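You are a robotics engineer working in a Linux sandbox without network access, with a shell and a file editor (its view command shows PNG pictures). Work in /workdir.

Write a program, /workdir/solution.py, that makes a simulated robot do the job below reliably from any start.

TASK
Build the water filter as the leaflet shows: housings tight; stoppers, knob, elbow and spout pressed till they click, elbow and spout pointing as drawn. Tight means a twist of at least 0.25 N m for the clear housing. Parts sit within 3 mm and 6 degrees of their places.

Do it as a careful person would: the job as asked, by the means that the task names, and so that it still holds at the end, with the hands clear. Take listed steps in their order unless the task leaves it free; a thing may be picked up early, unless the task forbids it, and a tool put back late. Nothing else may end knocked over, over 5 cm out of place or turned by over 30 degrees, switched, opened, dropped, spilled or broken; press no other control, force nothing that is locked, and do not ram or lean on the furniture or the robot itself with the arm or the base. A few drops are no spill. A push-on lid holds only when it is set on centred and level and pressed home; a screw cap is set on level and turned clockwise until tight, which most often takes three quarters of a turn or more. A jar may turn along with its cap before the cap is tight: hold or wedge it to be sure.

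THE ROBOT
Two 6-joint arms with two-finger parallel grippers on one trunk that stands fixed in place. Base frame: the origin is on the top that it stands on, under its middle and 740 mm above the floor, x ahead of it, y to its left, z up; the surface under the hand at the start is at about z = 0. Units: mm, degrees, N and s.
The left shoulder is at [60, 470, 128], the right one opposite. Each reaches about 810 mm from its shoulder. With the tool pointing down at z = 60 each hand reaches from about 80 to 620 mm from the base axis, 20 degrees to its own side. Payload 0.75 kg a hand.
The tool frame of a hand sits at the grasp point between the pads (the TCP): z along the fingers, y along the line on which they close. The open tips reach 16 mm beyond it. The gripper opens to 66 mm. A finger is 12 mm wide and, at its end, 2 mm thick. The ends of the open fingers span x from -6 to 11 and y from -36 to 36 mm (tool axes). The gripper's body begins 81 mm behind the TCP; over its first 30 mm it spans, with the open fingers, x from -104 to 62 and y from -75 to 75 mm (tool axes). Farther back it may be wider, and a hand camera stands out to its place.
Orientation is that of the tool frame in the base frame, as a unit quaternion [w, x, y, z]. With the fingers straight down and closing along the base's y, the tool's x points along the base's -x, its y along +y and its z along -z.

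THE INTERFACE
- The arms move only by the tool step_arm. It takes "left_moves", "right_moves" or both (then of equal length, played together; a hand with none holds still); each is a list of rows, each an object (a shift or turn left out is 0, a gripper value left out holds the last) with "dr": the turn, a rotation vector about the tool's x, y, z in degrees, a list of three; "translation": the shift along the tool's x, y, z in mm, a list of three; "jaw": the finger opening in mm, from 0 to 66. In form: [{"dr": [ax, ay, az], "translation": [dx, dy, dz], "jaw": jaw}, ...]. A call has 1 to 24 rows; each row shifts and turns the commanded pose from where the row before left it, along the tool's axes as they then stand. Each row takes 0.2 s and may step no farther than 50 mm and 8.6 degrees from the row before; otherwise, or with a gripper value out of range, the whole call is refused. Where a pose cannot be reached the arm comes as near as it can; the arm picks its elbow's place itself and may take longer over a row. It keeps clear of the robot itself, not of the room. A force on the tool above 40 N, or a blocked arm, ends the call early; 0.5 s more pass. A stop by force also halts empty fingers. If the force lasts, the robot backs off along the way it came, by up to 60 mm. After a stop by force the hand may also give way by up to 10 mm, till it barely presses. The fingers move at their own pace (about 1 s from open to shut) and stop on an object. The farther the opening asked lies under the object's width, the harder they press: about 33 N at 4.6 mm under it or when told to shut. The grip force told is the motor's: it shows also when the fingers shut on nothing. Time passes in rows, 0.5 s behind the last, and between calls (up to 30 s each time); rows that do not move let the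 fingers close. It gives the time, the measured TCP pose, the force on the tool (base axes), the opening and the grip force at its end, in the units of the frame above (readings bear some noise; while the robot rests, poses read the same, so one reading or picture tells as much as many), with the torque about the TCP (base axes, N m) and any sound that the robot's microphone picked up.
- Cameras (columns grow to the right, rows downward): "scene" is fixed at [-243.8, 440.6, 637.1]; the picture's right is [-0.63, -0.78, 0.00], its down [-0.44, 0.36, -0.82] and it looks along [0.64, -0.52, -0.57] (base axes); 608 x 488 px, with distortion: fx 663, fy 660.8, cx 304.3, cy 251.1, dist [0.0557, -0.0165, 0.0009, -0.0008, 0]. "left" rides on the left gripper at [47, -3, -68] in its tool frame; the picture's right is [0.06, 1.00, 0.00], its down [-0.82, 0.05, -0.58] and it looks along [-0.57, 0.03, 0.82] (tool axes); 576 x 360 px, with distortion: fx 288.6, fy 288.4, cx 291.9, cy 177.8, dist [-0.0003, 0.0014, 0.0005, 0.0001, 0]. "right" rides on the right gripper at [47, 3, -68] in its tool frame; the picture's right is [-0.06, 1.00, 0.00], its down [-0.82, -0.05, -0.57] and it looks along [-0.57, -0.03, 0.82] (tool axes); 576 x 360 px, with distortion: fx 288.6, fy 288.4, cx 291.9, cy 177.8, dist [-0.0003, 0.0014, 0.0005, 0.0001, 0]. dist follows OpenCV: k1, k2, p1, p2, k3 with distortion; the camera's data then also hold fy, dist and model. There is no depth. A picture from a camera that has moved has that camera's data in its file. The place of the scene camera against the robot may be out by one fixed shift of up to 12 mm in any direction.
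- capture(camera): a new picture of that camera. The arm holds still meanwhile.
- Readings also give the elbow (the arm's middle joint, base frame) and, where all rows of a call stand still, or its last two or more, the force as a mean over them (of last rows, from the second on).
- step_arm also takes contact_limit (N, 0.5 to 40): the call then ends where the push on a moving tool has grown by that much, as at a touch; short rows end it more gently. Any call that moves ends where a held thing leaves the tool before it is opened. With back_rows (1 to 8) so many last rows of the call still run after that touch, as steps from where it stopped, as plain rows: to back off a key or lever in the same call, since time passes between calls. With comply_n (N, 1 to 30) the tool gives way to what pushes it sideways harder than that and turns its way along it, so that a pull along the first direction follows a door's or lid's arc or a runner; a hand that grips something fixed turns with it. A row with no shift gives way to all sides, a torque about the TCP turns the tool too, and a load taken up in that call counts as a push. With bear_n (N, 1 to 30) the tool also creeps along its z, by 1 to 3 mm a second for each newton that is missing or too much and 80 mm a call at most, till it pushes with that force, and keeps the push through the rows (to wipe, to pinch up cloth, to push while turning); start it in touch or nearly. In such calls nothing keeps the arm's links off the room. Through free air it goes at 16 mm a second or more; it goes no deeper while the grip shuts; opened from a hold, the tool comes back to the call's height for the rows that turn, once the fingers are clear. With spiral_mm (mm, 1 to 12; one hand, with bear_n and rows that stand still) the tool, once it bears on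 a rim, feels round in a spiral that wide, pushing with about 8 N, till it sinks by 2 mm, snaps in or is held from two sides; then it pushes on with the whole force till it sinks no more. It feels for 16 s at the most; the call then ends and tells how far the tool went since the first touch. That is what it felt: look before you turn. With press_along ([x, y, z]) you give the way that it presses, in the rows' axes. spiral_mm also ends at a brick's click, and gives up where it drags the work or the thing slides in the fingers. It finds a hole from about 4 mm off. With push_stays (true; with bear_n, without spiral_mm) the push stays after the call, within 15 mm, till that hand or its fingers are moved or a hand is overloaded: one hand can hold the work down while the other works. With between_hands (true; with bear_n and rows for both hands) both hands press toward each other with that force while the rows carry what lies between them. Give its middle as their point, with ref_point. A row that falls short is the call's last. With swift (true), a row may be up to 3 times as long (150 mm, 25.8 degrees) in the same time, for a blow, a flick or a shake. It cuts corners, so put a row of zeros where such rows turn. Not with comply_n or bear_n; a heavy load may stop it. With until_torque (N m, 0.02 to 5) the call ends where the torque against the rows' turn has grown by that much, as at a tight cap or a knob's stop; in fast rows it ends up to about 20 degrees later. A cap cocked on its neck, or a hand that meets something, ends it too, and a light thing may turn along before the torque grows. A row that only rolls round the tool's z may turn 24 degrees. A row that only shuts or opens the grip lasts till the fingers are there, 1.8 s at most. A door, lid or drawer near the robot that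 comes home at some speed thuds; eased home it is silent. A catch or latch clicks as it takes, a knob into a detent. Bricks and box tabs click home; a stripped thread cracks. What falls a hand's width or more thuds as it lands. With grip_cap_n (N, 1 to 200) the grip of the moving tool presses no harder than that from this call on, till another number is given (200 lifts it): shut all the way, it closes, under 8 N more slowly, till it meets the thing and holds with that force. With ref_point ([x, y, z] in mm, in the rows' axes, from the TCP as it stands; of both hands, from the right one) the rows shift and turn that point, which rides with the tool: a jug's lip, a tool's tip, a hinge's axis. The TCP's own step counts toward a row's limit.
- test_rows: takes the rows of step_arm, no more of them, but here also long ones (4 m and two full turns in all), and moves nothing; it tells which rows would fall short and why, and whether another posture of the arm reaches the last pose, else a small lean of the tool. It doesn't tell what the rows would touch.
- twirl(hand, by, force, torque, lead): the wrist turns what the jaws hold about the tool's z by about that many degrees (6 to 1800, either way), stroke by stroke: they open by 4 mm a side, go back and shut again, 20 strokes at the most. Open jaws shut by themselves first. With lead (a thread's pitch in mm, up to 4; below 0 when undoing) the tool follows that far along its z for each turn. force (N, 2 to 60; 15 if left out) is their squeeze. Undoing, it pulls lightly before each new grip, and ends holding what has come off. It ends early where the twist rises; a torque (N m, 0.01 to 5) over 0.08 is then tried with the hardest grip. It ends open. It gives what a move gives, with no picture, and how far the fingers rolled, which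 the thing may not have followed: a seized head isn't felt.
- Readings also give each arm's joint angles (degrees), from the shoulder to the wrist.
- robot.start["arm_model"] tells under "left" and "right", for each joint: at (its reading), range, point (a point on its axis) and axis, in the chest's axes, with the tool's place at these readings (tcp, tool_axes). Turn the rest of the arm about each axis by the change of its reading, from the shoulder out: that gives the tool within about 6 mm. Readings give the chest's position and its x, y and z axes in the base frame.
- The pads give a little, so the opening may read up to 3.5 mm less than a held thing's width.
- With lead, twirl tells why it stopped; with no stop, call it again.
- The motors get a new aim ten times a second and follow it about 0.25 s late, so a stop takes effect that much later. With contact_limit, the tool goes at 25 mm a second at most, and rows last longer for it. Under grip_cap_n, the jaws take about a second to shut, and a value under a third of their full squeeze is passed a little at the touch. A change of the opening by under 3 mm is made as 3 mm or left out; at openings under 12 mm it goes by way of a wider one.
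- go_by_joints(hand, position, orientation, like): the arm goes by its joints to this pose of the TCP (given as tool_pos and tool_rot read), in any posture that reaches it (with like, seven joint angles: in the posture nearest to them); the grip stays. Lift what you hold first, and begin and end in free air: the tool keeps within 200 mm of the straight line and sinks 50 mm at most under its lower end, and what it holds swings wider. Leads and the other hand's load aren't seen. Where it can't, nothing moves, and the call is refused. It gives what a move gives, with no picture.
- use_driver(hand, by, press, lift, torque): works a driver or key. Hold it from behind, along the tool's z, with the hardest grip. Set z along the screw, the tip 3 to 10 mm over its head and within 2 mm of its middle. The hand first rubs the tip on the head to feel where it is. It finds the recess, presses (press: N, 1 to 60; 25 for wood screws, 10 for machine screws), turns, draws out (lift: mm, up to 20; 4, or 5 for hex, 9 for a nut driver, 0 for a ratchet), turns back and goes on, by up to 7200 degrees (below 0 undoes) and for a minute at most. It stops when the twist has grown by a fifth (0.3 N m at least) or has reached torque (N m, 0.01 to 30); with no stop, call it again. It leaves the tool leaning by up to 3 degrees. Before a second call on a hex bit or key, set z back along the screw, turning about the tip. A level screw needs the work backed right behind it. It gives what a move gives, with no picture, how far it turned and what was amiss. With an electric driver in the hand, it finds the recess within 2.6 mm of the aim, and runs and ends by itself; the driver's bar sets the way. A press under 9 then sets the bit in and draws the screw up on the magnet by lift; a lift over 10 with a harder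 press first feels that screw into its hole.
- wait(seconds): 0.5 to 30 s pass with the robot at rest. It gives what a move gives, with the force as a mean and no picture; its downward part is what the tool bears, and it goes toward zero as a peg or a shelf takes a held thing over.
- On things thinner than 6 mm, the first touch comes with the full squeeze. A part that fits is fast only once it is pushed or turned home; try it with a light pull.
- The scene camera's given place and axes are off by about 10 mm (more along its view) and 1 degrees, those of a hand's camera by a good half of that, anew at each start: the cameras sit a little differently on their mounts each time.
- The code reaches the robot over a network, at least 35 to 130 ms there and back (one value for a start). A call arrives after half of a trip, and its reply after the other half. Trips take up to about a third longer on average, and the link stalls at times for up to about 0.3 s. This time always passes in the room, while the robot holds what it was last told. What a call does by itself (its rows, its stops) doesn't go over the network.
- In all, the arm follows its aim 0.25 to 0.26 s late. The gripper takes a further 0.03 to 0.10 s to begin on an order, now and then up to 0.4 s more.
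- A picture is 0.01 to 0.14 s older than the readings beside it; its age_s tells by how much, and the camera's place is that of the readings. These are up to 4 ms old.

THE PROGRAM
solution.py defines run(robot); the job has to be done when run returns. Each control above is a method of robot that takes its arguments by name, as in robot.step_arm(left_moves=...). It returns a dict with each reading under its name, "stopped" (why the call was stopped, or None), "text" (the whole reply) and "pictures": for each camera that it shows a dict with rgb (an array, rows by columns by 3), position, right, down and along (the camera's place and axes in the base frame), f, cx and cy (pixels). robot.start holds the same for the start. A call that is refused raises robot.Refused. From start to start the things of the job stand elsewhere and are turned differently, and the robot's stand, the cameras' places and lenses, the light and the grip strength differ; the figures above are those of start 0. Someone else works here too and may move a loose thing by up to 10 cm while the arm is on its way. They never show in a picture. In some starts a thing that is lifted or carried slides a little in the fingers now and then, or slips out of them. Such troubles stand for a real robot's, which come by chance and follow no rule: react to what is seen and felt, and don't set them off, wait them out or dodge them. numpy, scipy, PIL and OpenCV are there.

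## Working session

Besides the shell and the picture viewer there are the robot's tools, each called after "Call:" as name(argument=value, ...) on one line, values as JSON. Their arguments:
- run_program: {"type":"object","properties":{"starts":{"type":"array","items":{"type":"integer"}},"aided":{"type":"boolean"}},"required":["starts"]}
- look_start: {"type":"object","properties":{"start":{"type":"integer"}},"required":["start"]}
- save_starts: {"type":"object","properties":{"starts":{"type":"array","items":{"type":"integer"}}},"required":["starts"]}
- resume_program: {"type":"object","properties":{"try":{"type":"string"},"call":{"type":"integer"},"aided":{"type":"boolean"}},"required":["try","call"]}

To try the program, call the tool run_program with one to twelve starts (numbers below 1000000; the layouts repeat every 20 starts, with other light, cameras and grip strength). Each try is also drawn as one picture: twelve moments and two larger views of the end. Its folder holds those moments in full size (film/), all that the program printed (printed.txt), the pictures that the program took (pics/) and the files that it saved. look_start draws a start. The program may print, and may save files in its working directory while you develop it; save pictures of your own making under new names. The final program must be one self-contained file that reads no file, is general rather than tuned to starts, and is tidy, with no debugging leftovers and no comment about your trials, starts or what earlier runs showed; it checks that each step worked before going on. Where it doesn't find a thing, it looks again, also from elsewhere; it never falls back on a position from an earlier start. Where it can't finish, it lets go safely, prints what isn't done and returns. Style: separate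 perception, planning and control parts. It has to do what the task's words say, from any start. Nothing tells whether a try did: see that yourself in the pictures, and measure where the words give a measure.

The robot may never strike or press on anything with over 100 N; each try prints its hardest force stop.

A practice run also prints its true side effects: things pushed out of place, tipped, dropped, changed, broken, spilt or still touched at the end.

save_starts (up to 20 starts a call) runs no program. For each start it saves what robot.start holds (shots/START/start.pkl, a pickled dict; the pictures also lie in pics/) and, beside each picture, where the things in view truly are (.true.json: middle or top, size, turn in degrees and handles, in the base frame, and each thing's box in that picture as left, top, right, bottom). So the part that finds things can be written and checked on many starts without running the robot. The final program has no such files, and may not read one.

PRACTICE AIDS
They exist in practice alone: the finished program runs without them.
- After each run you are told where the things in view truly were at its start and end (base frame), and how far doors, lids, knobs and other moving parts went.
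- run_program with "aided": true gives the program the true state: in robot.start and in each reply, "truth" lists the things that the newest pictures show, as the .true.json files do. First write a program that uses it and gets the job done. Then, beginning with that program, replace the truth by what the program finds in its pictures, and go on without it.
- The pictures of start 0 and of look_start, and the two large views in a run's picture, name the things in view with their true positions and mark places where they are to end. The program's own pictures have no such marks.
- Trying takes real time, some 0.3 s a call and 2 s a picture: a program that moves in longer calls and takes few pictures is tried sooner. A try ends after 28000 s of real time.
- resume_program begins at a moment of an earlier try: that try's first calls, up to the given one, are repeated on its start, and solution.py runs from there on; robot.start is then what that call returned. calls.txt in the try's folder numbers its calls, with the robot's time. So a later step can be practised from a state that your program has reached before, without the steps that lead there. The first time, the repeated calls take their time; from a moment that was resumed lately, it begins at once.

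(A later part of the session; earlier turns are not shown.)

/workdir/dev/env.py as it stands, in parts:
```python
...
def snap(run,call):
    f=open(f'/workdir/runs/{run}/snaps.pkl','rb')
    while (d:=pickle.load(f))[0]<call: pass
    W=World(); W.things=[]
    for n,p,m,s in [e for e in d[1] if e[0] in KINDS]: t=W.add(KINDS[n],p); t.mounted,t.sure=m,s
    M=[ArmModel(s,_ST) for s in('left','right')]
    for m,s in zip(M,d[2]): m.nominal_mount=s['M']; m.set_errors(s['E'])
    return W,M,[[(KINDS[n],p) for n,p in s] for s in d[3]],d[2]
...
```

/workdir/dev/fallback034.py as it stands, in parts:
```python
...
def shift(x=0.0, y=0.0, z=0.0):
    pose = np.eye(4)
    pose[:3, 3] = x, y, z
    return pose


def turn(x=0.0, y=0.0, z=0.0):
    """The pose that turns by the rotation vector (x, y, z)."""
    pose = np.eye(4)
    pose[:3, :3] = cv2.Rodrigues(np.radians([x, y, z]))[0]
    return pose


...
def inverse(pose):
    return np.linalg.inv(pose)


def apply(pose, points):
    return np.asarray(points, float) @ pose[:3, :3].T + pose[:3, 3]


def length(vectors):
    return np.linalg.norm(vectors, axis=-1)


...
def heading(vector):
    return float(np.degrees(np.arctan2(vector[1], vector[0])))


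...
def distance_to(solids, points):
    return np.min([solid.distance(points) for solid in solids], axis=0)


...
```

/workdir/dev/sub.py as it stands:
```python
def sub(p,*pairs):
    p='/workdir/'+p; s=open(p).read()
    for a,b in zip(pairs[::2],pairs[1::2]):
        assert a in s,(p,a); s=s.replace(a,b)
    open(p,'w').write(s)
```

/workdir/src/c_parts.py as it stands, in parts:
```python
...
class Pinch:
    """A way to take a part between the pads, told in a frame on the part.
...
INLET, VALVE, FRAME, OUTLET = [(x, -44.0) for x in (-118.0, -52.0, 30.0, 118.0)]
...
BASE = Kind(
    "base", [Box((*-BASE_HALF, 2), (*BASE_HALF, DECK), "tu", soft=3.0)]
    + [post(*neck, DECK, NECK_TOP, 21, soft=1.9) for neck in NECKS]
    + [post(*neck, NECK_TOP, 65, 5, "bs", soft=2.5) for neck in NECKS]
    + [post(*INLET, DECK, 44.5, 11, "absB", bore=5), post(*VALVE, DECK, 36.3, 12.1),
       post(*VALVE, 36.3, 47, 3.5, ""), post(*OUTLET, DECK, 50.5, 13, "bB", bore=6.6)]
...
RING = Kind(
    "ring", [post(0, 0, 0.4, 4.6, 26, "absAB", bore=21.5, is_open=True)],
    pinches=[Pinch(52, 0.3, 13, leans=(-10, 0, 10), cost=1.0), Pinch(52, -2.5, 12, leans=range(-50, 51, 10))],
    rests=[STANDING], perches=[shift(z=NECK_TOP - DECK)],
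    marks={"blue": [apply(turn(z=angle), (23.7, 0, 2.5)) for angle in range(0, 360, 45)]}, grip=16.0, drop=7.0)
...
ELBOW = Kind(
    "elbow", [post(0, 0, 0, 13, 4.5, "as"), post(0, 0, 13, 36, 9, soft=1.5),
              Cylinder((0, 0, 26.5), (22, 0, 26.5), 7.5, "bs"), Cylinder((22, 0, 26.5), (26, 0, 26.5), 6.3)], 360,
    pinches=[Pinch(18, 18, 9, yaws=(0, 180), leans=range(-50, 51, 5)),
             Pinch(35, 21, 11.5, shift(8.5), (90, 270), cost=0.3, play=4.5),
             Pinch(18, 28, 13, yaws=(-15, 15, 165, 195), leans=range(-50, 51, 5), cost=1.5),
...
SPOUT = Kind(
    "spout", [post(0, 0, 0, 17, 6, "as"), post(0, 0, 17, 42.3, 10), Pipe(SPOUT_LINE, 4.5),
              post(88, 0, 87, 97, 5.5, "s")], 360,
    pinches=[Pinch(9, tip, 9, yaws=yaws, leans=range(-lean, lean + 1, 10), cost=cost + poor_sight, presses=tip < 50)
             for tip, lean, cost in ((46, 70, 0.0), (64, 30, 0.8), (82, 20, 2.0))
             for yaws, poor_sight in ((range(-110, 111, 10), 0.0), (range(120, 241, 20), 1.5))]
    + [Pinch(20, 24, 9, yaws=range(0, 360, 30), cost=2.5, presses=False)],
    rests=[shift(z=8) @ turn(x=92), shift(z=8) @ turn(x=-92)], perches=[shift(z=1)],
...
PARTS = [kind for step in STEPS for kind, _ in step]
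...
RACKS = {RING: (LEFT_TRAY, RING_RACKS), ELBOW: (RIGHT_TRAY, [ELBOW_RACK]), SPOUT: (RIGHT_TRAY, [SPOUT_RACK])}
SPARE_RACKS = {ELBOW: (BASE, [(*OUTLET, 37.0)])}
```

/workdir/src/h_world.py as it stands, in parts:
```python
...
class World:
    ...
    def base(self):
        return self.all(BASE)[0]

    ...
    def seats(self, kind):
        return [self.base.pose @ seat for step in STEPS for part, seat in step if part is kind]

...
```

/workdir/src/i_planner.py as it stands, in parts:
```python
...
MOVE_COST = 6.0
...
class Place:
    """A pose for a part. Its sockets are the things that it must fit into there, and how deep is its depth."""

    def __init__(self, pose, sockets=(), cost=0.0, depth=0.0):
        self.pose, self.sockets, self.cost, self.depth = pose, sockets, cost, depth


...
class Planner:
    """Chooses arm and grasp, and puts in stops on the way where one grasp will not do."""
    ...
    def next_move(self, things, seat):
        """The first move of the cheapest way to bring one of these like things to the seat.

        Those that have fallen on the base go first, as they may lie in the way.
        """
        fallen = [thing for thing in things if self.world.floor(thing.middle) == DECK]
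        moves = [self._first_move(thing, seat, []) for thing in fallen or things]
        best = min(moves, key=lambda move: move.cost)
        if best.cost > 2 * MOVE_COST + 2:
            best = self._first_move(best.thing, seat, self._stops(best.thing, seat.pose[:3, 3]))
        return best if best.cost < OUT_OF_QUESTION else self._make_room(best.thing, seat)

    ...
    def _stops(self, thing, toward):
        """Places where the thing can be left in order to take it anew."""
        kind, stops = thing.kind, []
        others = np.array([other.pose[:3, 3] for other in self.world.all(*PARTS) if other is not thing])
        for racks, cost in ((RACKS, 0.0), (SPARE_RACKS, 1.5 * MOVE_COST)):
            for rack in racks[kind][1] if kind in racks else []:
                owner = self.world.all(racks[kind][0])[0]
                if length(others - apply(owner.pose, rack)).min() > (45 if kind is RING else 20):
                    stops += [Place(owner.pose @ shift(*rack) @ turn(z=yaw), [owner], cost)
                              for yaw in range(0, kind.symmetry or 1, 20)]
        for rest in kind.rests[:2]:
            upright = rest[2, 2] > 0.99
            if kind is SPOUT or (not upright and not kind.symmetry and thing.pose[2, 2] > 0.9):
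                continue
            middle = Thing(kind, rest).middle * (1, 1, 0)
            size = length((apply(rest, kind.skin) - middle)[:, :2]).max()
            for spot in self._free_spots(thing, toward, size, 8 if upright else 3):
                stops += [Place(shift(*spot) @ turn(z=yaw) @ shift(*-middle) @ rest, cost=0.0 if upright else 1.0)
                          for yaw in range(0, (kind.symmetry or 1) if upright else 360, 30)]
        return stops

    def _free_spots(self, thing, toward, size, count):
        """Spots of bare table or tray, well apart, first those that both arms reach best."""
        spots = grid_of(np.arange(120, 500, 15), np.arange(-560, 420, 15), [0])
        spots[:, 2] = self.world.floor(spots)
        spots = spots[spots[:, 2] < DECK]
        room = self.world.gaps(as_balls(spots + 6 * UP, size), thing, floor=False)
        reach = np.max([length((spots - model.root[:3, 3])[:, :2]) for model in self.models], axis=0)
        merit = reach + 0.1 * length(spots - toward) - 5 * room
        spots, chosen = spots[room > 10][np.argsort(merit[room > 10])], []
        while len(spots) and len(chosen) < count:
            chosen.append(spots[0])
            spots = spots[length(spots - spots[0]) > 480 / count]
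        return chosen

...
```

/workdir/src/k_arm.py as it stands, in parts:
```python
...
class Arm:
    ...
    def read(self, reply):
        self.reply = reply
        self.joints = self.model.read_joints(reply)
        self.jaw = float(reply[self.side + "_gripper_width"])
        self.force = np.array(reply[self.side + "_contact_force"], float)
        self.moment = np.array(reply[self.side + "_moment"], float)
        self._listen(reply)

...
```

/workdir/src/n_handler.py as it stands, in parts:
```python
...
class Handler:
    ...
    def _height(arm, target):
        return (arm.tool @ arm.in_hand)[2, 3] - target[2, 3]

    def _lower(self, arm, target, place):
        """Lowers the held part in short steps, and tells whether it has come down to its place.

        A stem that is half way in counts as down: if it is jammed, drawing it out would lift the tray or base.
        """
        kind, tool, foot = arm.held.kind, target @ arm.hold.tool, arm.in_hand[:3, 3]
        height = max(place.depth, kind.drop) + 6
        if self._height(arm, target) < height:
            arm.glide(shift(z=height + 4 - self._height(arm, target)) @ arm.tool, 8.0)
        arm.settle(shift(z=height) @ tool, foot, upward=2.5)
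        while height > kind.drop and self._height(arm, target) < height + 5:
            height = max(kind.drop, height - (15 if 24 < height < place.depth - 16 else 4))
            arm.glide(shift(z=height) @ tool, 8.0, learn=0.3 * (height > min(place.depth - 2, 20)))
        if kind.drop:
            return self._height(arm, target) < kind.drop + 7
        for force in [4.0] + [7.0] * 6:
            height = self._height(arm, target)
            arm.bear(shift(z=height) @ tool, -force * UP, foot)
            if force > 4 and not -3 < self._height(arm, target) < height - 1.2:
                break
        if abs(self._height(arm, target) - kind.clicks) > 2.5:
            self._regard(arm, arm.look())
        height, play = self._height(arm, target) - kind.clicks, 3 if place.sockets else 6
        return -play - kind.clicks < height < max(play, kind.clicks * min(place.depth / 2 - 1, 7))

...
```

View /workdir/view/a.jpg

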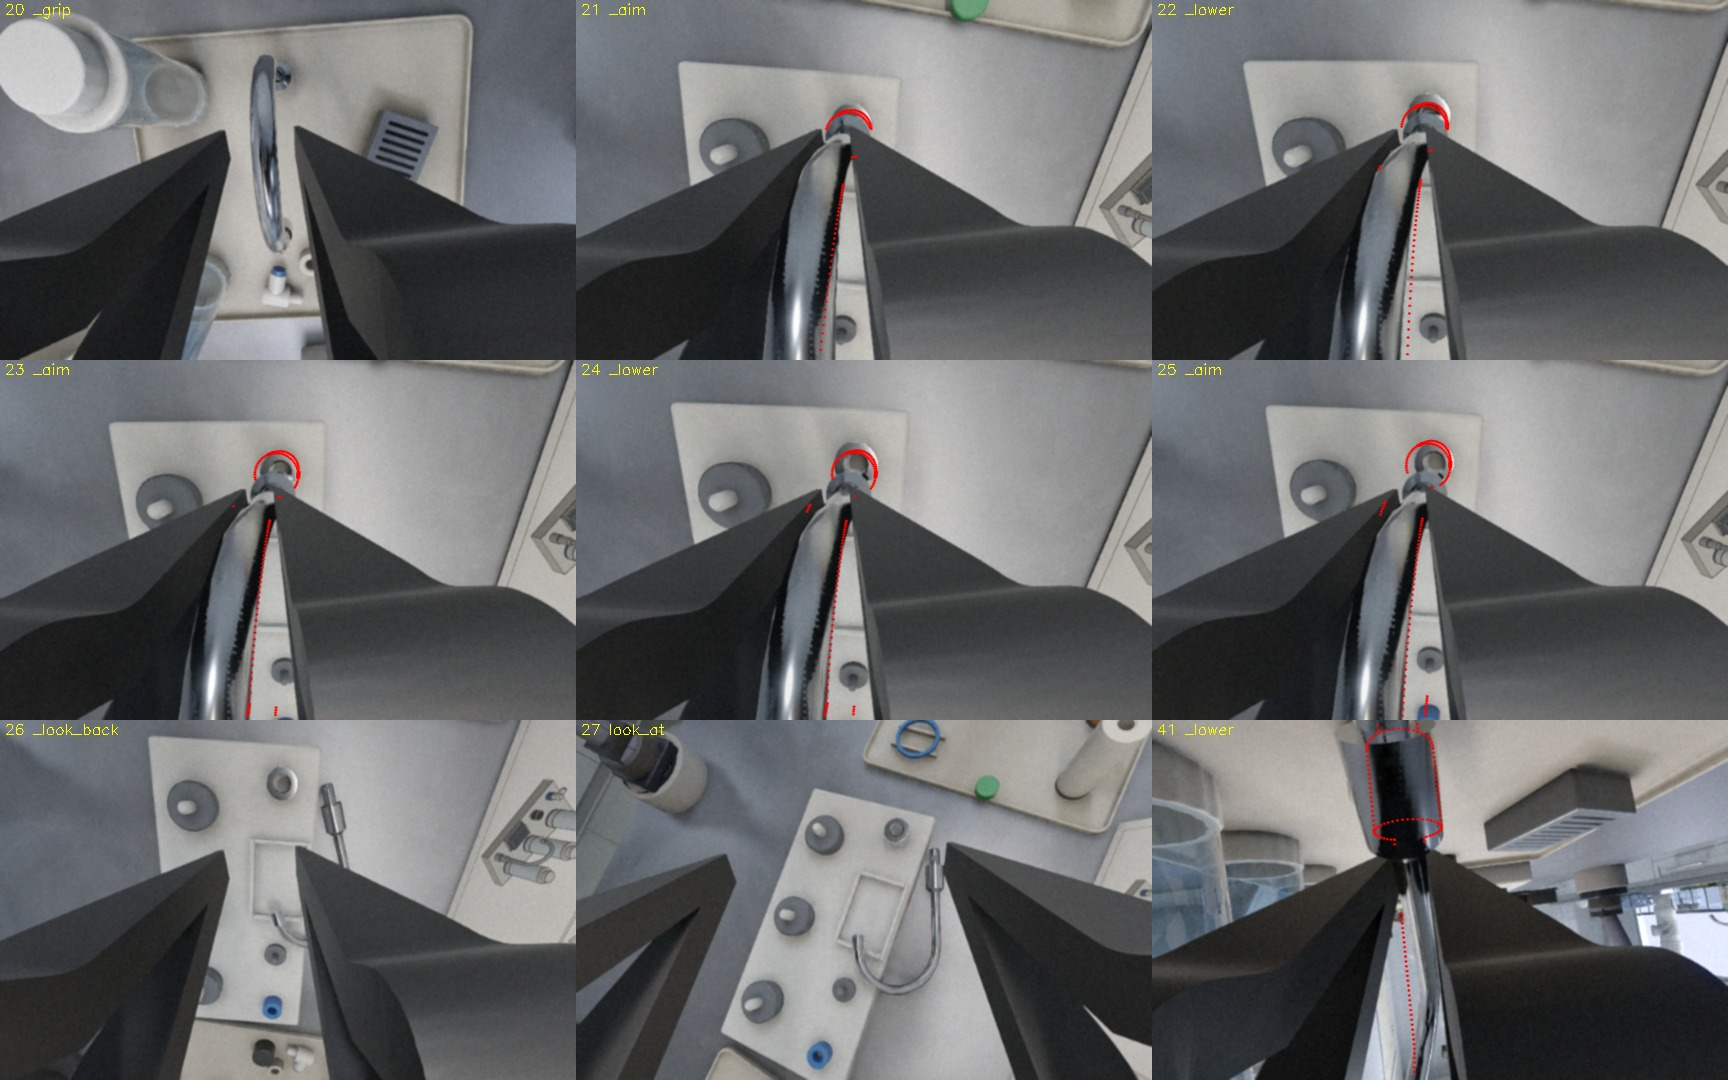

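```bash
cd /workdir && python3 - <<'E'
exec(open('/workdir/dev/sub.py').read())
sub('src/c_parts.py','''    pinches=[Pinch(9, tip, 9, yaws=yaws, leans=range(-lean, lean + 1, 10), cost=cost + poor_sight, presses=tip < 50)
             for tip, lean, cost in ((46, 70, 0.0), (64, 30, 0.8), (82, 20, 2.0))
             for yaws, poor_sight in ((range(-110, 111, 10), 0.0), (range(120, 241, 20), 1.5))]
    + [Pinch(20, 24, 9, yaws=range(0, 360, 30), cost=2.5, presses=False)],''',
'''    pinches=[Pinch(9, tip, 9, yaws=yaws, leans=range(0, 71, 10), cost=cost + poor_sight, presses=not cost)
             for tip, cost in ((46, 0.0), (64, 4.0))
             for yaws, poor_sight in ((range(-110, 111, 10), 0.0), (range(120, 241, 20), 1.5))]
    + [Pinch(20, 24, 9, yaws=range(0, 360, 30), cost=4.0, presses=False)],''',
'''SPARE_RACKS = {ELBOW: (BASE, [(*OUTLET, 37.0)])}''','''SPARE_RACKS = {ELBOW: (BASE, [(*OUTLET, 37.0)]), SPOUT: (BASE, [(*OUTLET, 39.5)])}''')
sub('src/i_planner.py','''        others = np.array([other.pose[:3, 3] for other in self.world.all(*PARTS) if other is not thing])
        for racks, cost in ((RACKS, 0.0), (SPARE_RACKS, 1.5 * MOVE_COST)):
            for rack in racks[kind][1] if kind in racks else []:
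                owner = self.world.all(racks[kind][0])[0]
                if length(others - apply(owner.pose, rack)).min() > (45 if kind is RING else 20):
                    stops += [Place(owner.pose @ shift(*rack) @ turn(z=yaw), [owner], cost)
                              for yaw in range(0, kind.symmetry or 1, 20)]
''','','''        kind, stops = thing.kind, []
''','''        kind = thing.kind
        stops = self._racks(thing, RACKS, 0.0) + self._racks(thing, SPARE_RACKS, -3.0 if kind is SPOUT else 9.0)
''','''    def _free_spots(self''','''    def _racks(self, thing, table, cost):
        """The places on the racks of this table where the thing is clear of the other parts."""
        holder, racks = table.get(thing.kind, (None, []))
        places = [Place(owner.pose @ shift(*rack) @ turn(z=yaw), [owner], cost, is_rack=True)
                  for owner in self.world.all(holder) for rack in racks for yaw in range(0, thing.kind.symmetry or 1, 20)]
        return [place for place in places
                if all(distance_to(other.kind.solids, apply(inverse(other.pose) @ place.pose, thing.kind.skin)).min() > 8
                       for other in self.world.all(*PARTS) if other is not thing)]

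    def _free_spots(self''','''cost=0.0, depth=0.0):
        self.pose, self.sockets, self.cost, self.depth = pose, sockets, cost, depth''','''cost=0.0, depth=0.0, is_rack=False):
        self.pose, self.sockets, self.cost, self.depth, self.is_rack = pose, sockets, cost, depth, is_rack''',
'if best.cost > 2 * MOVE_COST + 2:','if best.cost > 2 * MOVE_COST:')
sub('src/n_handler.py','''        if kind.drop:
            return self._height''','''        if kind.drop or (place.is_rack and self._height(arm, target) < 3):
            return self._height''','''would lift the tray or base.
''','''would lift the tray or base.
        On a rack it is not pushed without need, lest it jam or click there.
''')
E
cat > /tmp/t5.py <<'E'
exec(open('/workdir/dev/env.py').read())
WS=pickle.load(open('/workdir/dev/spout_snaps.pkl','rb'))
for k in (0,3,8,10,11,14):
    W,M,_,_=snap(*WS[k]); P=Planner(W,M); t=W.all(SPOUT)[0]; seat=Place(W.seats(SPOUT)[0],[W.base]); t0=time.time()
    for i in range(4):
        m=P.next_move([t],seat); print(k,m.side,m.hold.pinch.tip,m.hold.lean,round(m.cost,1),m.end[:3,3],round(heading((inverse(seat.pose)@m.end)[:3,0])),m.place.depth,f'{time.time()-t0:.0f}s'); t.pose=m.end@shift(z=-3.5)
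        if m.place is seat: break
E
python3 /tmp/t5.py
```

```text
0 right 46 10 11.4 [365.94 -10.63  39.5 ] 40 12.0 20s
0 left 46 20 7.0 [365.94 -10.63  34.3 ] 0 16.0 21s
3 right 46 20 7.7 [245.84  59.    34.3 ] 0 16.0 1s
8 right 46 40 13.0 [358.04  27.31  39.5 ] 100 12.0 15s
8 left 46 10 7.4 [358.04  27.31  34.3 ] 0 16.0 15s
10 right 46 30 9.1 [262.55  49.87  34.3 ] 0 16.0 1s
11 right 46 30 8.2 [414.14  15.77  34.3 ] 0 16.0 1s
14 right 46 10 12.8 [390.55 -76.84  39.5 ] 20 12.0 13s
14 left 46 30 8.1 [390.55 -76.84  34.3 ] 0 16.0 14s
```

```bash
cd /workdir && ls && wc -l src/*.py && cat dev/stub.py dev/exp.py && cat src/i_planner.py
```

```text
dev
pics
runs
shots
solution.py
src
start0
view
    99 src/a_geometry.py
   202 src/b_shapes.py
   157 src/c_parts.py
   100 src/d_kinematics.py
   291 src/e_vision.py
   100 src/f_calibration.py
   194 src/g_finder.py
   170 src/h_world.py
   366 src/i_planner.py
   161 src/k_arm.py
    69 src/l_rig.py
   188 src/m_scout.py
   331 src/n_handler.py
   180 src/o_job.py
  2608 total
import glob as _glob, os as _os
_os.environ['OPENBLAS_NUM_THREADS'] = '1'
for _f in sorted(_glob.glob('/workdir/src/*.py')) + ['/workdir/dev/rec.py', '/workdir/dev/exp.py']:
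    exec(compile(open(_f).read(), _f, 'exec'))
_build = Job.build
def _late(job):
    W = job.world
    for kind, seat in job.open_steps[3]: W.add(kind, W.base.pose @ seat @ shift(z=-9)).mounted = True
    del job.open_steps[:5]
    _build(job); job.scout.examine(W.base)
Job.build = _late
_take = Handler.take; _RNG = np.random.default_rng()
def _askew_take(self, move):
    arm = _take(self, move); a = _RNG.choice([-7, 0, 7]); arm.hold.tool = turn(z=a) @ arm.hold.tool; log('ASKEW', a); return arm
Handler.take = _askew_take


# =============================================================================
# Planning, part two: free paths, and how to take a part and where to put it.
# =============================================================================

JOINTS_LOW = np.array([-110.0, -75.0, 21.0, -125.0, 10.0, -171.0])
JOINTS_HIGH = np.array([110.0, 68.0, 165.0, 125.0, 123.5, 171.0])
HAND_DOWN = turn(y=180)
PAD_MIDDLE, PAD_HALF = 2.5, 4.7
SIGHT_ANGLE = 27.0
APPROACH = 30.0
HOVER = 14.0
PATH_MARGIN = 20.0
MOVE_COST = 6.0
OUT_OF_QUESTION = 1e6


class Failure(Exception):
    """A step did not work; the text says why."""


class NoWay(Failure):
    """The arms cannot get there."""


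class Lost(Failure):
    """A thing is not where it was thought to be."""

    def __init__(self, thing):
        super().__init__(f"the {thing.kind.name} is not where it was")
        self.thing = thing


class GiveUp(Exception):
    """The job cannot be finished; the text says why."""


def reachable(joints, slack=0.0):
    """Whether the joints are within their ranges, with wrist and fingers well away from the waist's axis."""
    _, shoulder, elbow, roll, bend, _ = np.radians(np.moveaxis(joints, -1, 0))
    forearm = shoulder + elbow
    wrist_out = 300 * (np.sin(shoulder + 0.2) + np.sin(forearm))
    fingers_out = wrist_out + 200 * (np.sin(forearm) * np.cos(bend) + np.cos(forearm) * np.sin(bend) * np.cos(roll))
    in_range = ((joints > JOINTS_LOW - slack) & (joints < JOINTS_HIGH + slack)).all(-1)
    return in_range & (np.minimum(wrist_out - 90, fingers_out - 120) > -5 * slack)


class Router:
    """Finds a path of straight pieces in joint space that keeps an arm and its load clear."""

    def __init__(self, world, model, hand, skip=None):
        self.world, self.model, self.hand, self.skip = world, model, hand, skip

    def route(self, start, goal):
        ends = self._gaps(np.array([start, goal]))
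        random = np.random.default_rng(0)
        paths = [[start, *first, *second[::-1], goal] for first in self._exits(start) for second in self._exits(goal)]
        paths.sort(key=lambda path: self._lengths(path).sum() + 30 * len(path))
        for path in paths[:200]:
            middle = (path[0] + path[-1]) / 2 + random.normal(size=6) * (10, 10, 15, 15, 15, 30) - (0, 35, 0, 0, 0, 0)
            if reachable(middle):
                paths.append(path[:len(path) // 2] + [middle] + path[len(path) // 2:])
        best, best_ease = None, 0.35
        for path in paths:
            ease = self._ease(path, ends)
            if ease >= 1:
                return path[1:]
            if ease > best_ease + 0.05:
                best, best_ease = path[1:], ease
        if best is None:
            raise NoWay("there is no free path for the arm")
        return best

    def _gaps(self, joints):
        return arm_gaps(self.world, self.model, joints, self.hand, self.skip)

    def _exits(self, joints):
        """Ways out of a posture: straight up or back along the fingers, then up by the shoulder."""
        tool = self.model.tool(joints)
        poses = [shift(z=rise) @ tool for rise in (30, 70, 130)] + [tool @ shift(z=-70)]
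        firsts = [[]] + [[row] for row in self.model.joints_for(np.array(poses))
                         if reachable(row) and np.abs(row - joints).max() < 70]
        exits = list(firsts)
        for first in firsts:
            raised = [(first or [joints])[0] - (0, angle, 0, 0, 0, 0) for angle in (10, 22, 40)]
            exits += [first + [row] for row in raised if reachable(row)]
        return exits

    @staticmethod
    def _lengths(path):
        """Roughly how far the hand's edges travel on each piece."""
        return length(np.diff(path, axis=0) * (9, 7, 6, 3, 4, 1.8))

    def _ease(self, path, ends):
        """The least ratio of free space to wanted space; near its ends a path may be as tight as they are."""
        way = np.r_[0, np.cumsum(self._lengths(path) + 1e-6)]
        stops = np.linspace(0, way[-1], 3 + int(way[-1] / 14))
        joints = np.column_stack([np.interp(stops, way, column) for column in np.transpose(path)])
        wanted = np.minimum(ends[0] - 1 + 0.08 * stops, ends[1] - 1 + 0.08 * (way[-1] - stops))
        wanted = np.minimum(wanted, PATH_MARGIN)
        return (1 + (self._gaps(joints) - wanted) / np.maximum(wanted, 3.0)).min()


def vantage(world, model, hand, points, wish, skip=None):
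    """Joint angles from which the hand's camera has a free sight of some points, as near to a wish as can be.

    The wish is the distance, the lean of the sight line away from the shoulder and sideways, and the spin about it.
    """
    target, spins = points.mean(0), np.arange(-160, 161, 20)
    frame = shift(*target) @ turn(z=heading(target - model.root[:3, 3]))
    places = grid_of(wish[0] * np.array([0.8, 1.0, 1.2, 1.45]), range(-30, 66, 10), range(-40, 41, 10))
    eyes = np.array([frame @ turn(y=-outward) @ turn(x=sideways) @ HAND_DOWN @ shift(z=-distance)
                     for distance, outward, sideways in places])
    hidden = np.array([behind(world.still_arms, eye[:3, 3], points).mean() for eye in eyes])
    misses = np.hypot(length((places - wish[:3]) / (0.2 * wish[0], 10, 10))[:, None], (spins - wish[3]) / 50)
    eyes = (eyes[:, None] @ np.array([turn(z=spin) for spin in spins])).reshape(-1, 4, 4)
    eyes = eyes[np.argsort(misses + 14 * hidden[:, None], axis=None)]
    joints = model.joints_for(eyes @ turn(y=SIGHT_ANGLE) @ shift(*-model.mount[:3, 3]))
    for eye, row in zip(eyes[reachable(joints, -2.0)], joints[reachable(joints, -2.0)]):
        if (row[1] > -45 and row[2] > 32 and model.links(row)[4][2, 3] < 620
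                and not behind(world.all(*CARTRIDGES, HOUSING), eye[:3, 3], target - 45 * eye[None, :3, 2]).any()
                and arm_gaps(world, model, row, hand, skip) > 22):
            return row
    raise NoWay(f"the {model.side} hand's camera cannot get a sight of the place")


class Hold:
    """One grasp: the pose of the tool in the frame of the part, and how far back the hand is free of the part."""

    def __init__(self, kind, pinch, yaw, lean):
        sin, cos = abs(np.sin(np.radians(lean))), np.cos(np.radians(lean))
        self.pinch, self.lean = pinch, lean
        pads = pinch.frame @ shift(z=pinch.tip + (FINGER_TIP - pinch.depth) * cos + PAD_HALF * sin) @ turn(z=yaw)
        lowest_edge = 0.0 if pinch.grips else 0.8 * PAD_HALF * np.sign(lean)
        self.tool = pads @ turn(y=-lean) @ HAND_DOWN @ shift(-PAD_MIDDLE - lowest_edge, 0, -pinch.depth)
        backs = np.arange(0.0, 130.0, 5.0)
        tools = np.array([self.tool @ shift(z=-back) for back in backs])
        balls = np.array([carried(tools, hand_balls(jaw)) for jaw in (0.0, pinch.opening)])
        shut, opened = (distance_to(kind.solids, balls[..., :3]) - balls[..., 3]).min(-1)
        self.retreat = max(APPROACH, backs[shut < 8].max(initial=0.0) + 5)
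        self.is_clear = opened.min() > 2.0


@functools.cache
def holds_of(kind, *pinches):
    """All grasps in which the hand, coming in along its fingers, keeps clear of the part itself."""
    holds = [Hold(kind, pinch, yaw, lean)
             for pinch in pinches or kind.pinches for yaw in pinch.yaws for lean in pinch.leans]
    return [hold for hold in holds if hold.is_clear]


@functools.cache
def pokes_of(kind):
    """The ways to press with the fingertips: shut on a part's top, or astride the spout's tube on its collar."""
    yaws = range(0, kind.symmetry or 1, 20)
    if kind is SPOUT:
        return holds_of(kind, Pinch(14, 46, FINGER_TIP, yaws=yaws, leans=range(-60, 61, 10), play=3.5, grips=False))
    top = kind.skin[:, 2].max()
    return holds_of(kind, Pinch(0, top + 4, FINGER_TIP, yaws=yaws, leans=range(-30, 31, 10), play=0.0, grips=False))


class Place:
    """A pose for a part. Its sockets are the things that it must fit into there, and how deep is its depth."""

    def __init__(self, pose, sockets=(), cost=0.0, depth=0.0, is_rack=False):
        self.pose, self.sockets, self.cost, self.depth, self.is_rack = pose, sockets, cost, depth, is_rack


class Move:
    """One arm takes a thing with one hold and puts it down: the part's poses at both ends."""

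    def __init__(self, thing, side, hold, source, start, place, end, cost):
        self.thing, self.side, self.hold, self.cost = thing, side, hold, cost
        self.source, self.start, self.place, self.end = source, start, place, end


class Planner:
    """Chooses arm and grasp, and puts in stops on the way where one grasp will not do."""

    def __init__(self, world, models):
        self.world, self.models = world, models
        self.shunned = collections.Counter()

    def shun(self, move):
        """Makes the grasp of a move that has failed dearer, so that another one is tried."""
        self.shunned[move.thing, move.side, move.hold] += 3.0

    def stance_costs(self, model, thing, tools, pinch, retreat, depth):
        """The cost of taking or leaving a part at each tool pose, with the ways in and out."""
        ways = [tools @ shift(z=-back) for back in np.linspace(0, retreat, 4)]
        ways += [shift(z=rise) @ tools for rise in np.linspace(0, depth + HOVER, 3 + int(depth / 30))[1:]]
        joints = model.joints_for(np.stack(ways, 1))
        costs = np.full(len(tools), OUT_OF_QUESTION)
        steady = (np.abs(joints - joints[:, :1]) < 50).all((1, 2))
        usable = np.flatnonzero(reachable(joints).all(1) & steady & (tools[:, 2, 2] < 0.1))
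        if len(usable):
            low = self.world.gaps(carried(tools[usable], hand_balls(pinch.opening)), thing).min(1)
            usable = usable[low > 0.0]
        if not len(usable):
            return costs
        joints = joints[usable]
        gaps = np.minimum(arm_gaps(self.world, model, joints[:, :4], hand_balls(pinch.opening), thing, False).min(1),
                          arm_gaps(self.world, model, joints[:, 4:], hand_balls(pinch.width), thing, False).min(1))
        gaps = np.minimum(gaps, arm_gaps(self.world, model, joints[:, 0], PALM_BALLS, thing))
        lean = np.degrees(np.arccos(np.clip(-tools[usable, 2, 2], -1, 1)))
        room = np.minimum(joints - JOINTS_LOW, JOINTS_HIGH - joints).min(1)
        near_limits = np.exp(-room / (4, 4, 9, 4, 4, 4)) @ (1, 0.6, 2, 1, 0.6, 0.6)
        strain = (lean / 45) ** 2 + (joints[:, 0, 3] / 80) ** 2 + near_limits
        costs[usable] = np.where(gaps > 0.0, strain + 8 * np.exp(-gaps / 2) + 0.5 * np.exp(-gaps / 12), OUT_OF_QUESTION)
        return costs

    def _table(self, thing, holds, place, lift):
        """For each arm and hold: the least cost at this place, and the twin pose of the part that has it."""
        place.depth = self.world.depth_of(thing, place.pose)
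        poses = shift(z=lift + self.world.sunk(thing.kind, place.pose)) @ place.pose @ thing.kind.twins
        costs = np.empty((len(self.models), len(holds), len(poses)))
        for pinch, retreat in {(hold.pinch, hold.retreat) for hold in holds}:
            rows = [k for k, hold in enumerate(holds) if (hold.pinch, hold.retreat) == (pinch, retreat)]
            tools = np.array([poses @ holds[k].tool for k in rows]).reshape(-1, 4, 4)
            for number, model in enumerate(self.models):
                found = self.stance_costs(model, thing, tools, pinch, retreat, place.depth)
                costs[number, rows] = found.reshape(len(rows), -1) + pinch.cost
        dislikes = [[self.shunned[thing, model.side, hold] for hold in holds] for model in self.models]
        return (costs.min(2) + dislikes).ravel(), costs.argmin(2).ravel()

    def next_move(self, things, seat):
        """The first move of the cheapest way to bring one of these like things to the seat.

        Those that have fallen on the base go first, as they may lie in the way.
        """
        fallen = [thing for thing in things if self.world.floor(thing.middle) == DECK]
        moves = [self._first_move(thing, seat, []) for thing in fallen or things]
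        best = min(moves, key=lambda move: move.cost)
        if best.cost > 2 * MOVE_COST:
            best = self._first_move(best.thing, seat, self._stops(best.thing, seat.pose[:3, 3]))
        return best if best.cost < OUT_OF_QUESTION else self._make_room(best.thing, seat)

    def _make_room(self, thing, seat):
        """A move that takes another part out of the way of this one."""
        def nearness(kind, pose):
            return length(apply(pose, kind.skin) - thing.middle).min()

        others = [other for other in self.world.loose(*PARTS) if other is not thing]
        for other in sorted(others, key=lambda other: nearness(other.kind, other.pose))[:4]:
            pose, other.pose = other.pose, shift(z=2000)
            helps = self._first_move(thing, seat, self._stops(thing, seat.pose[:3, 3])).cost < OUT_OF_QUESTION
            other.pose = pose
            stops = self._stops(other, other.middle) if helps else []
            for stop in sorted(stops, key=lambda stop: -length(Thing(other.kind, stop.pose).middle - thing.middle)):
                move = self._first_move(other, stop, [])
                if move.cost < OUT_OF_QUESTION and apart(other.kind, stop.pose, pose) > 20:
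                    return move
        raise NoWay(f"no grasp brings the {thing.kind.name} to its seat")

    def best_stance(self, thing, holds, places, side=None):
        """The cheapest way for one arm, or either, to have a thing at one of the places with one of the holds."""
        moves = []
        for place in places:
            costs, twins = self._table(thing, holds, place, thing.kind.drop)
            for choice in np.flatnonzero(costs < OUT_OF_QUESTION):
                pose = place.pose @ thing.kind.twins[twins[choice]]
                moves.append(Move(thing, self.models[choice // len(holds)].side, holds[choice % len(holds)],
                                  place, pose, place, pose, costs[choice] + place.cost))
        moves = [move for move in moves if side in (None, move.side)]
        if not moves:
            raise NoWay(f"the hand has no room at the {thing.kind.name}")
        return min(moves, key=lambda move: move.cost)

    def pressing_stance(self, thing):
        return self.best_stance(thing, pokes_of(thing.kind), [Place(thing.pose)])

    def steering_stance(self, thing):
        """A grasp that sets which way a part points. The spout's round stem would roll, so it is taken by its arch."""
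        holds = holds_of(SPOUT, *ARCH_PINCHES) if thing.kind is SPOUT else holds_of(thing.kind)
        return self.best_stance(thing, holds, [Place(thing.pose)])

    def set_aside(self, thing, hold, side):
        """A move that puts down a held thing at a safe place."""
        return self.best_stance(thing, [hold], self._stops(thing, thing.middle), side)

    def _first_move(self, thing, seat, stops):
        kind, holds = thing.kind, holds_of(thing.kind)
        places = [Place(level_twin(kind, thing.pose)), seat] + stops
        takes = [self._table(thing, holds, place, 0.0) for place in places]
        puts = [self._table(thing, holds, place, kind.drop) for place in places] if kind.drop else takes
        take_costs = np.array([costs for costs, _ in takes])
        put_costs = np.array([MOVE_COST + place.cost + costs * (1.5 if place.sockets else 1)
                              for place, (costs, _) in zip(places, puts)])
        steps = take_costs[:, None] + put_costs
        totals, following = dijkstra(steps.min(2).T, indices=1, return_predecessors=True)
        there = following[0]
        choice = steps[0, there].argmin()
        return Move(thing, self.models[choice // len(holds)].side, holds[choice % len(holds)],
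                    places[0], places[0].pose @ kind.twins[takes[0][1][choice]],
                    places[there], places[there].pose @ kind.twins[puts[there][1][choice]], totals[0])

    def _stops(self, thing, toward):
        """Places where the thing can be left in order to take it anew."""
        kind = thing.kind
        stops = self._racks(thing, RACKS, 0.0) + self._racks(thing, SPARE_RACKS, -3.0 if kind is SPOUT else 9.0)
        for rest in kind.rests[:2]:
            upright = rest[2, 2] > 0.99
            if kind is SPOUT or (not upright and not kind.symmetry and thing.pose[2, 2] > 0.9):
                continue
            middle = Thing(kind, rest).middle * (1, 1, 0)
            size = length((apply(rest, kind.skin) - middle)[:, :2]).max()
            for spot in self._free_spots(thing, toward, size, 8 if upright else 3):
                stops += [Place(shift(*spot) @ turn(z=yaw) @ shift(*-middle) @ rest, cost=0.0 if upright else 1.0)
                          for yaw in range(0, (kind.symmetry or 1) if upright else 360, 30)]
        return stops

    def _racks(self, thing, table, cost):
        """The places on the racks of this table where the thing is clear of the other parts."""
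        holder, racks = table.get(thing.kind, (None, []))
        places = [Place(owner.pose @ shift(*rack) @ turn(z=yaw), [owner], cost, is_rack=True)
                  for owner in self.world.all(holder) for rack in racks for yaw in range(0, thing.kind.symmetry or 1, 20)]
        return [place for place in places
                if all(distance_to(other.kind.solids, apply(inverse(other.pose) @ place.pose, thing.kind.skin)).min() > 8
                       for other in self.world.all(*PARTS) if other is not thing)]

    def _free_spots(self, thing, toward, size, count):
        """Spots of bare table or tray, well apart, first those that both arms reach best."""
        spots = grid_of(np.arange(120, 500, 15), np.arange(-560, 420, 15), [0])
        spots[:, 2] = self.world.floor(spots)
        spots = spots[spots[:, 2] < DECK]
        room = self.world.gaps(as_balls(spots + 6 * UP, size), thing, floor=False)
        reach = np.max([length((spots - model.root[:3, 3])[:, :2]) for model in self.models], axis=0)
        merit = reach + 0.1 * length(spots - toward) - 5 * room
        spots, chosen = spots[room > 10][np.argsort(merit[room > 10])], []
        while len(spots) and len(chosen) < count:
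            chosen.append(spots[0])
            spots = spots[length(spots - spots[0]) > 480 / count]
        return chosen

    def screw_stroke(self, thing):
        """The arm, the hold and the tool poses of the longest clockwise stroke on an upright part."""
        pose = shift(*thing.pose[:3, 3])
        turns = np.array([pose @ turn(z=-angle) for angle in range(0, 360, 10)])
        best, best_merit = None, 0.0
        for model in self.models:
            for hold in holds_of(thing.kind):
                costs = self.stance_costs(model, thing, turns @ hold.tool, hold.pinch, hold.retreat, 0.0)
                joints = model.joints_for(turns @ hold.tool)
                smooth = (costs < 5) & (np.roll(costs, -1) < 5) & (np.abs(np.roll(joints, -1, 0) - joints).max(1) < 30)
                for first in np.flatnonzero(smooth & ~np.roll(smooth, 1)):
                    steps = np.argmin(np.roll(smooth, -first))
                    merit = steps / (1 + abs(hold.lean) / 20) - 0.1 * costs[first]
                    if merit > best_merit:
                        best, best_merit = (model.side, hold, -10.0 * first, 10.0 * steps), merit
        if best is None:
            raise NoWay(f"no hand can turn the {thing.kind.name}")
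        return best


def askew(thing, seat):
    """By what angle a part that isn't round points off the way of its seat."""
    return abs(wrap(heading(thing.pose[:3, 0]) - heading(seat[:3, 0]))) if thing.kind.symmetry else 0.0


def level_twin(kind, pose):
    """For a round part, the same pose with its y axis level."""
    if kind.symmetry or abs(pose[2, 2]) > 0.999:
        return pose
    across = unit(np.cross(UP, pose[:3, 2]))
    return from_axes(np.cross(across, pose[:3, 2]), across, pose[:3, 2], pose[:3, 3])
```

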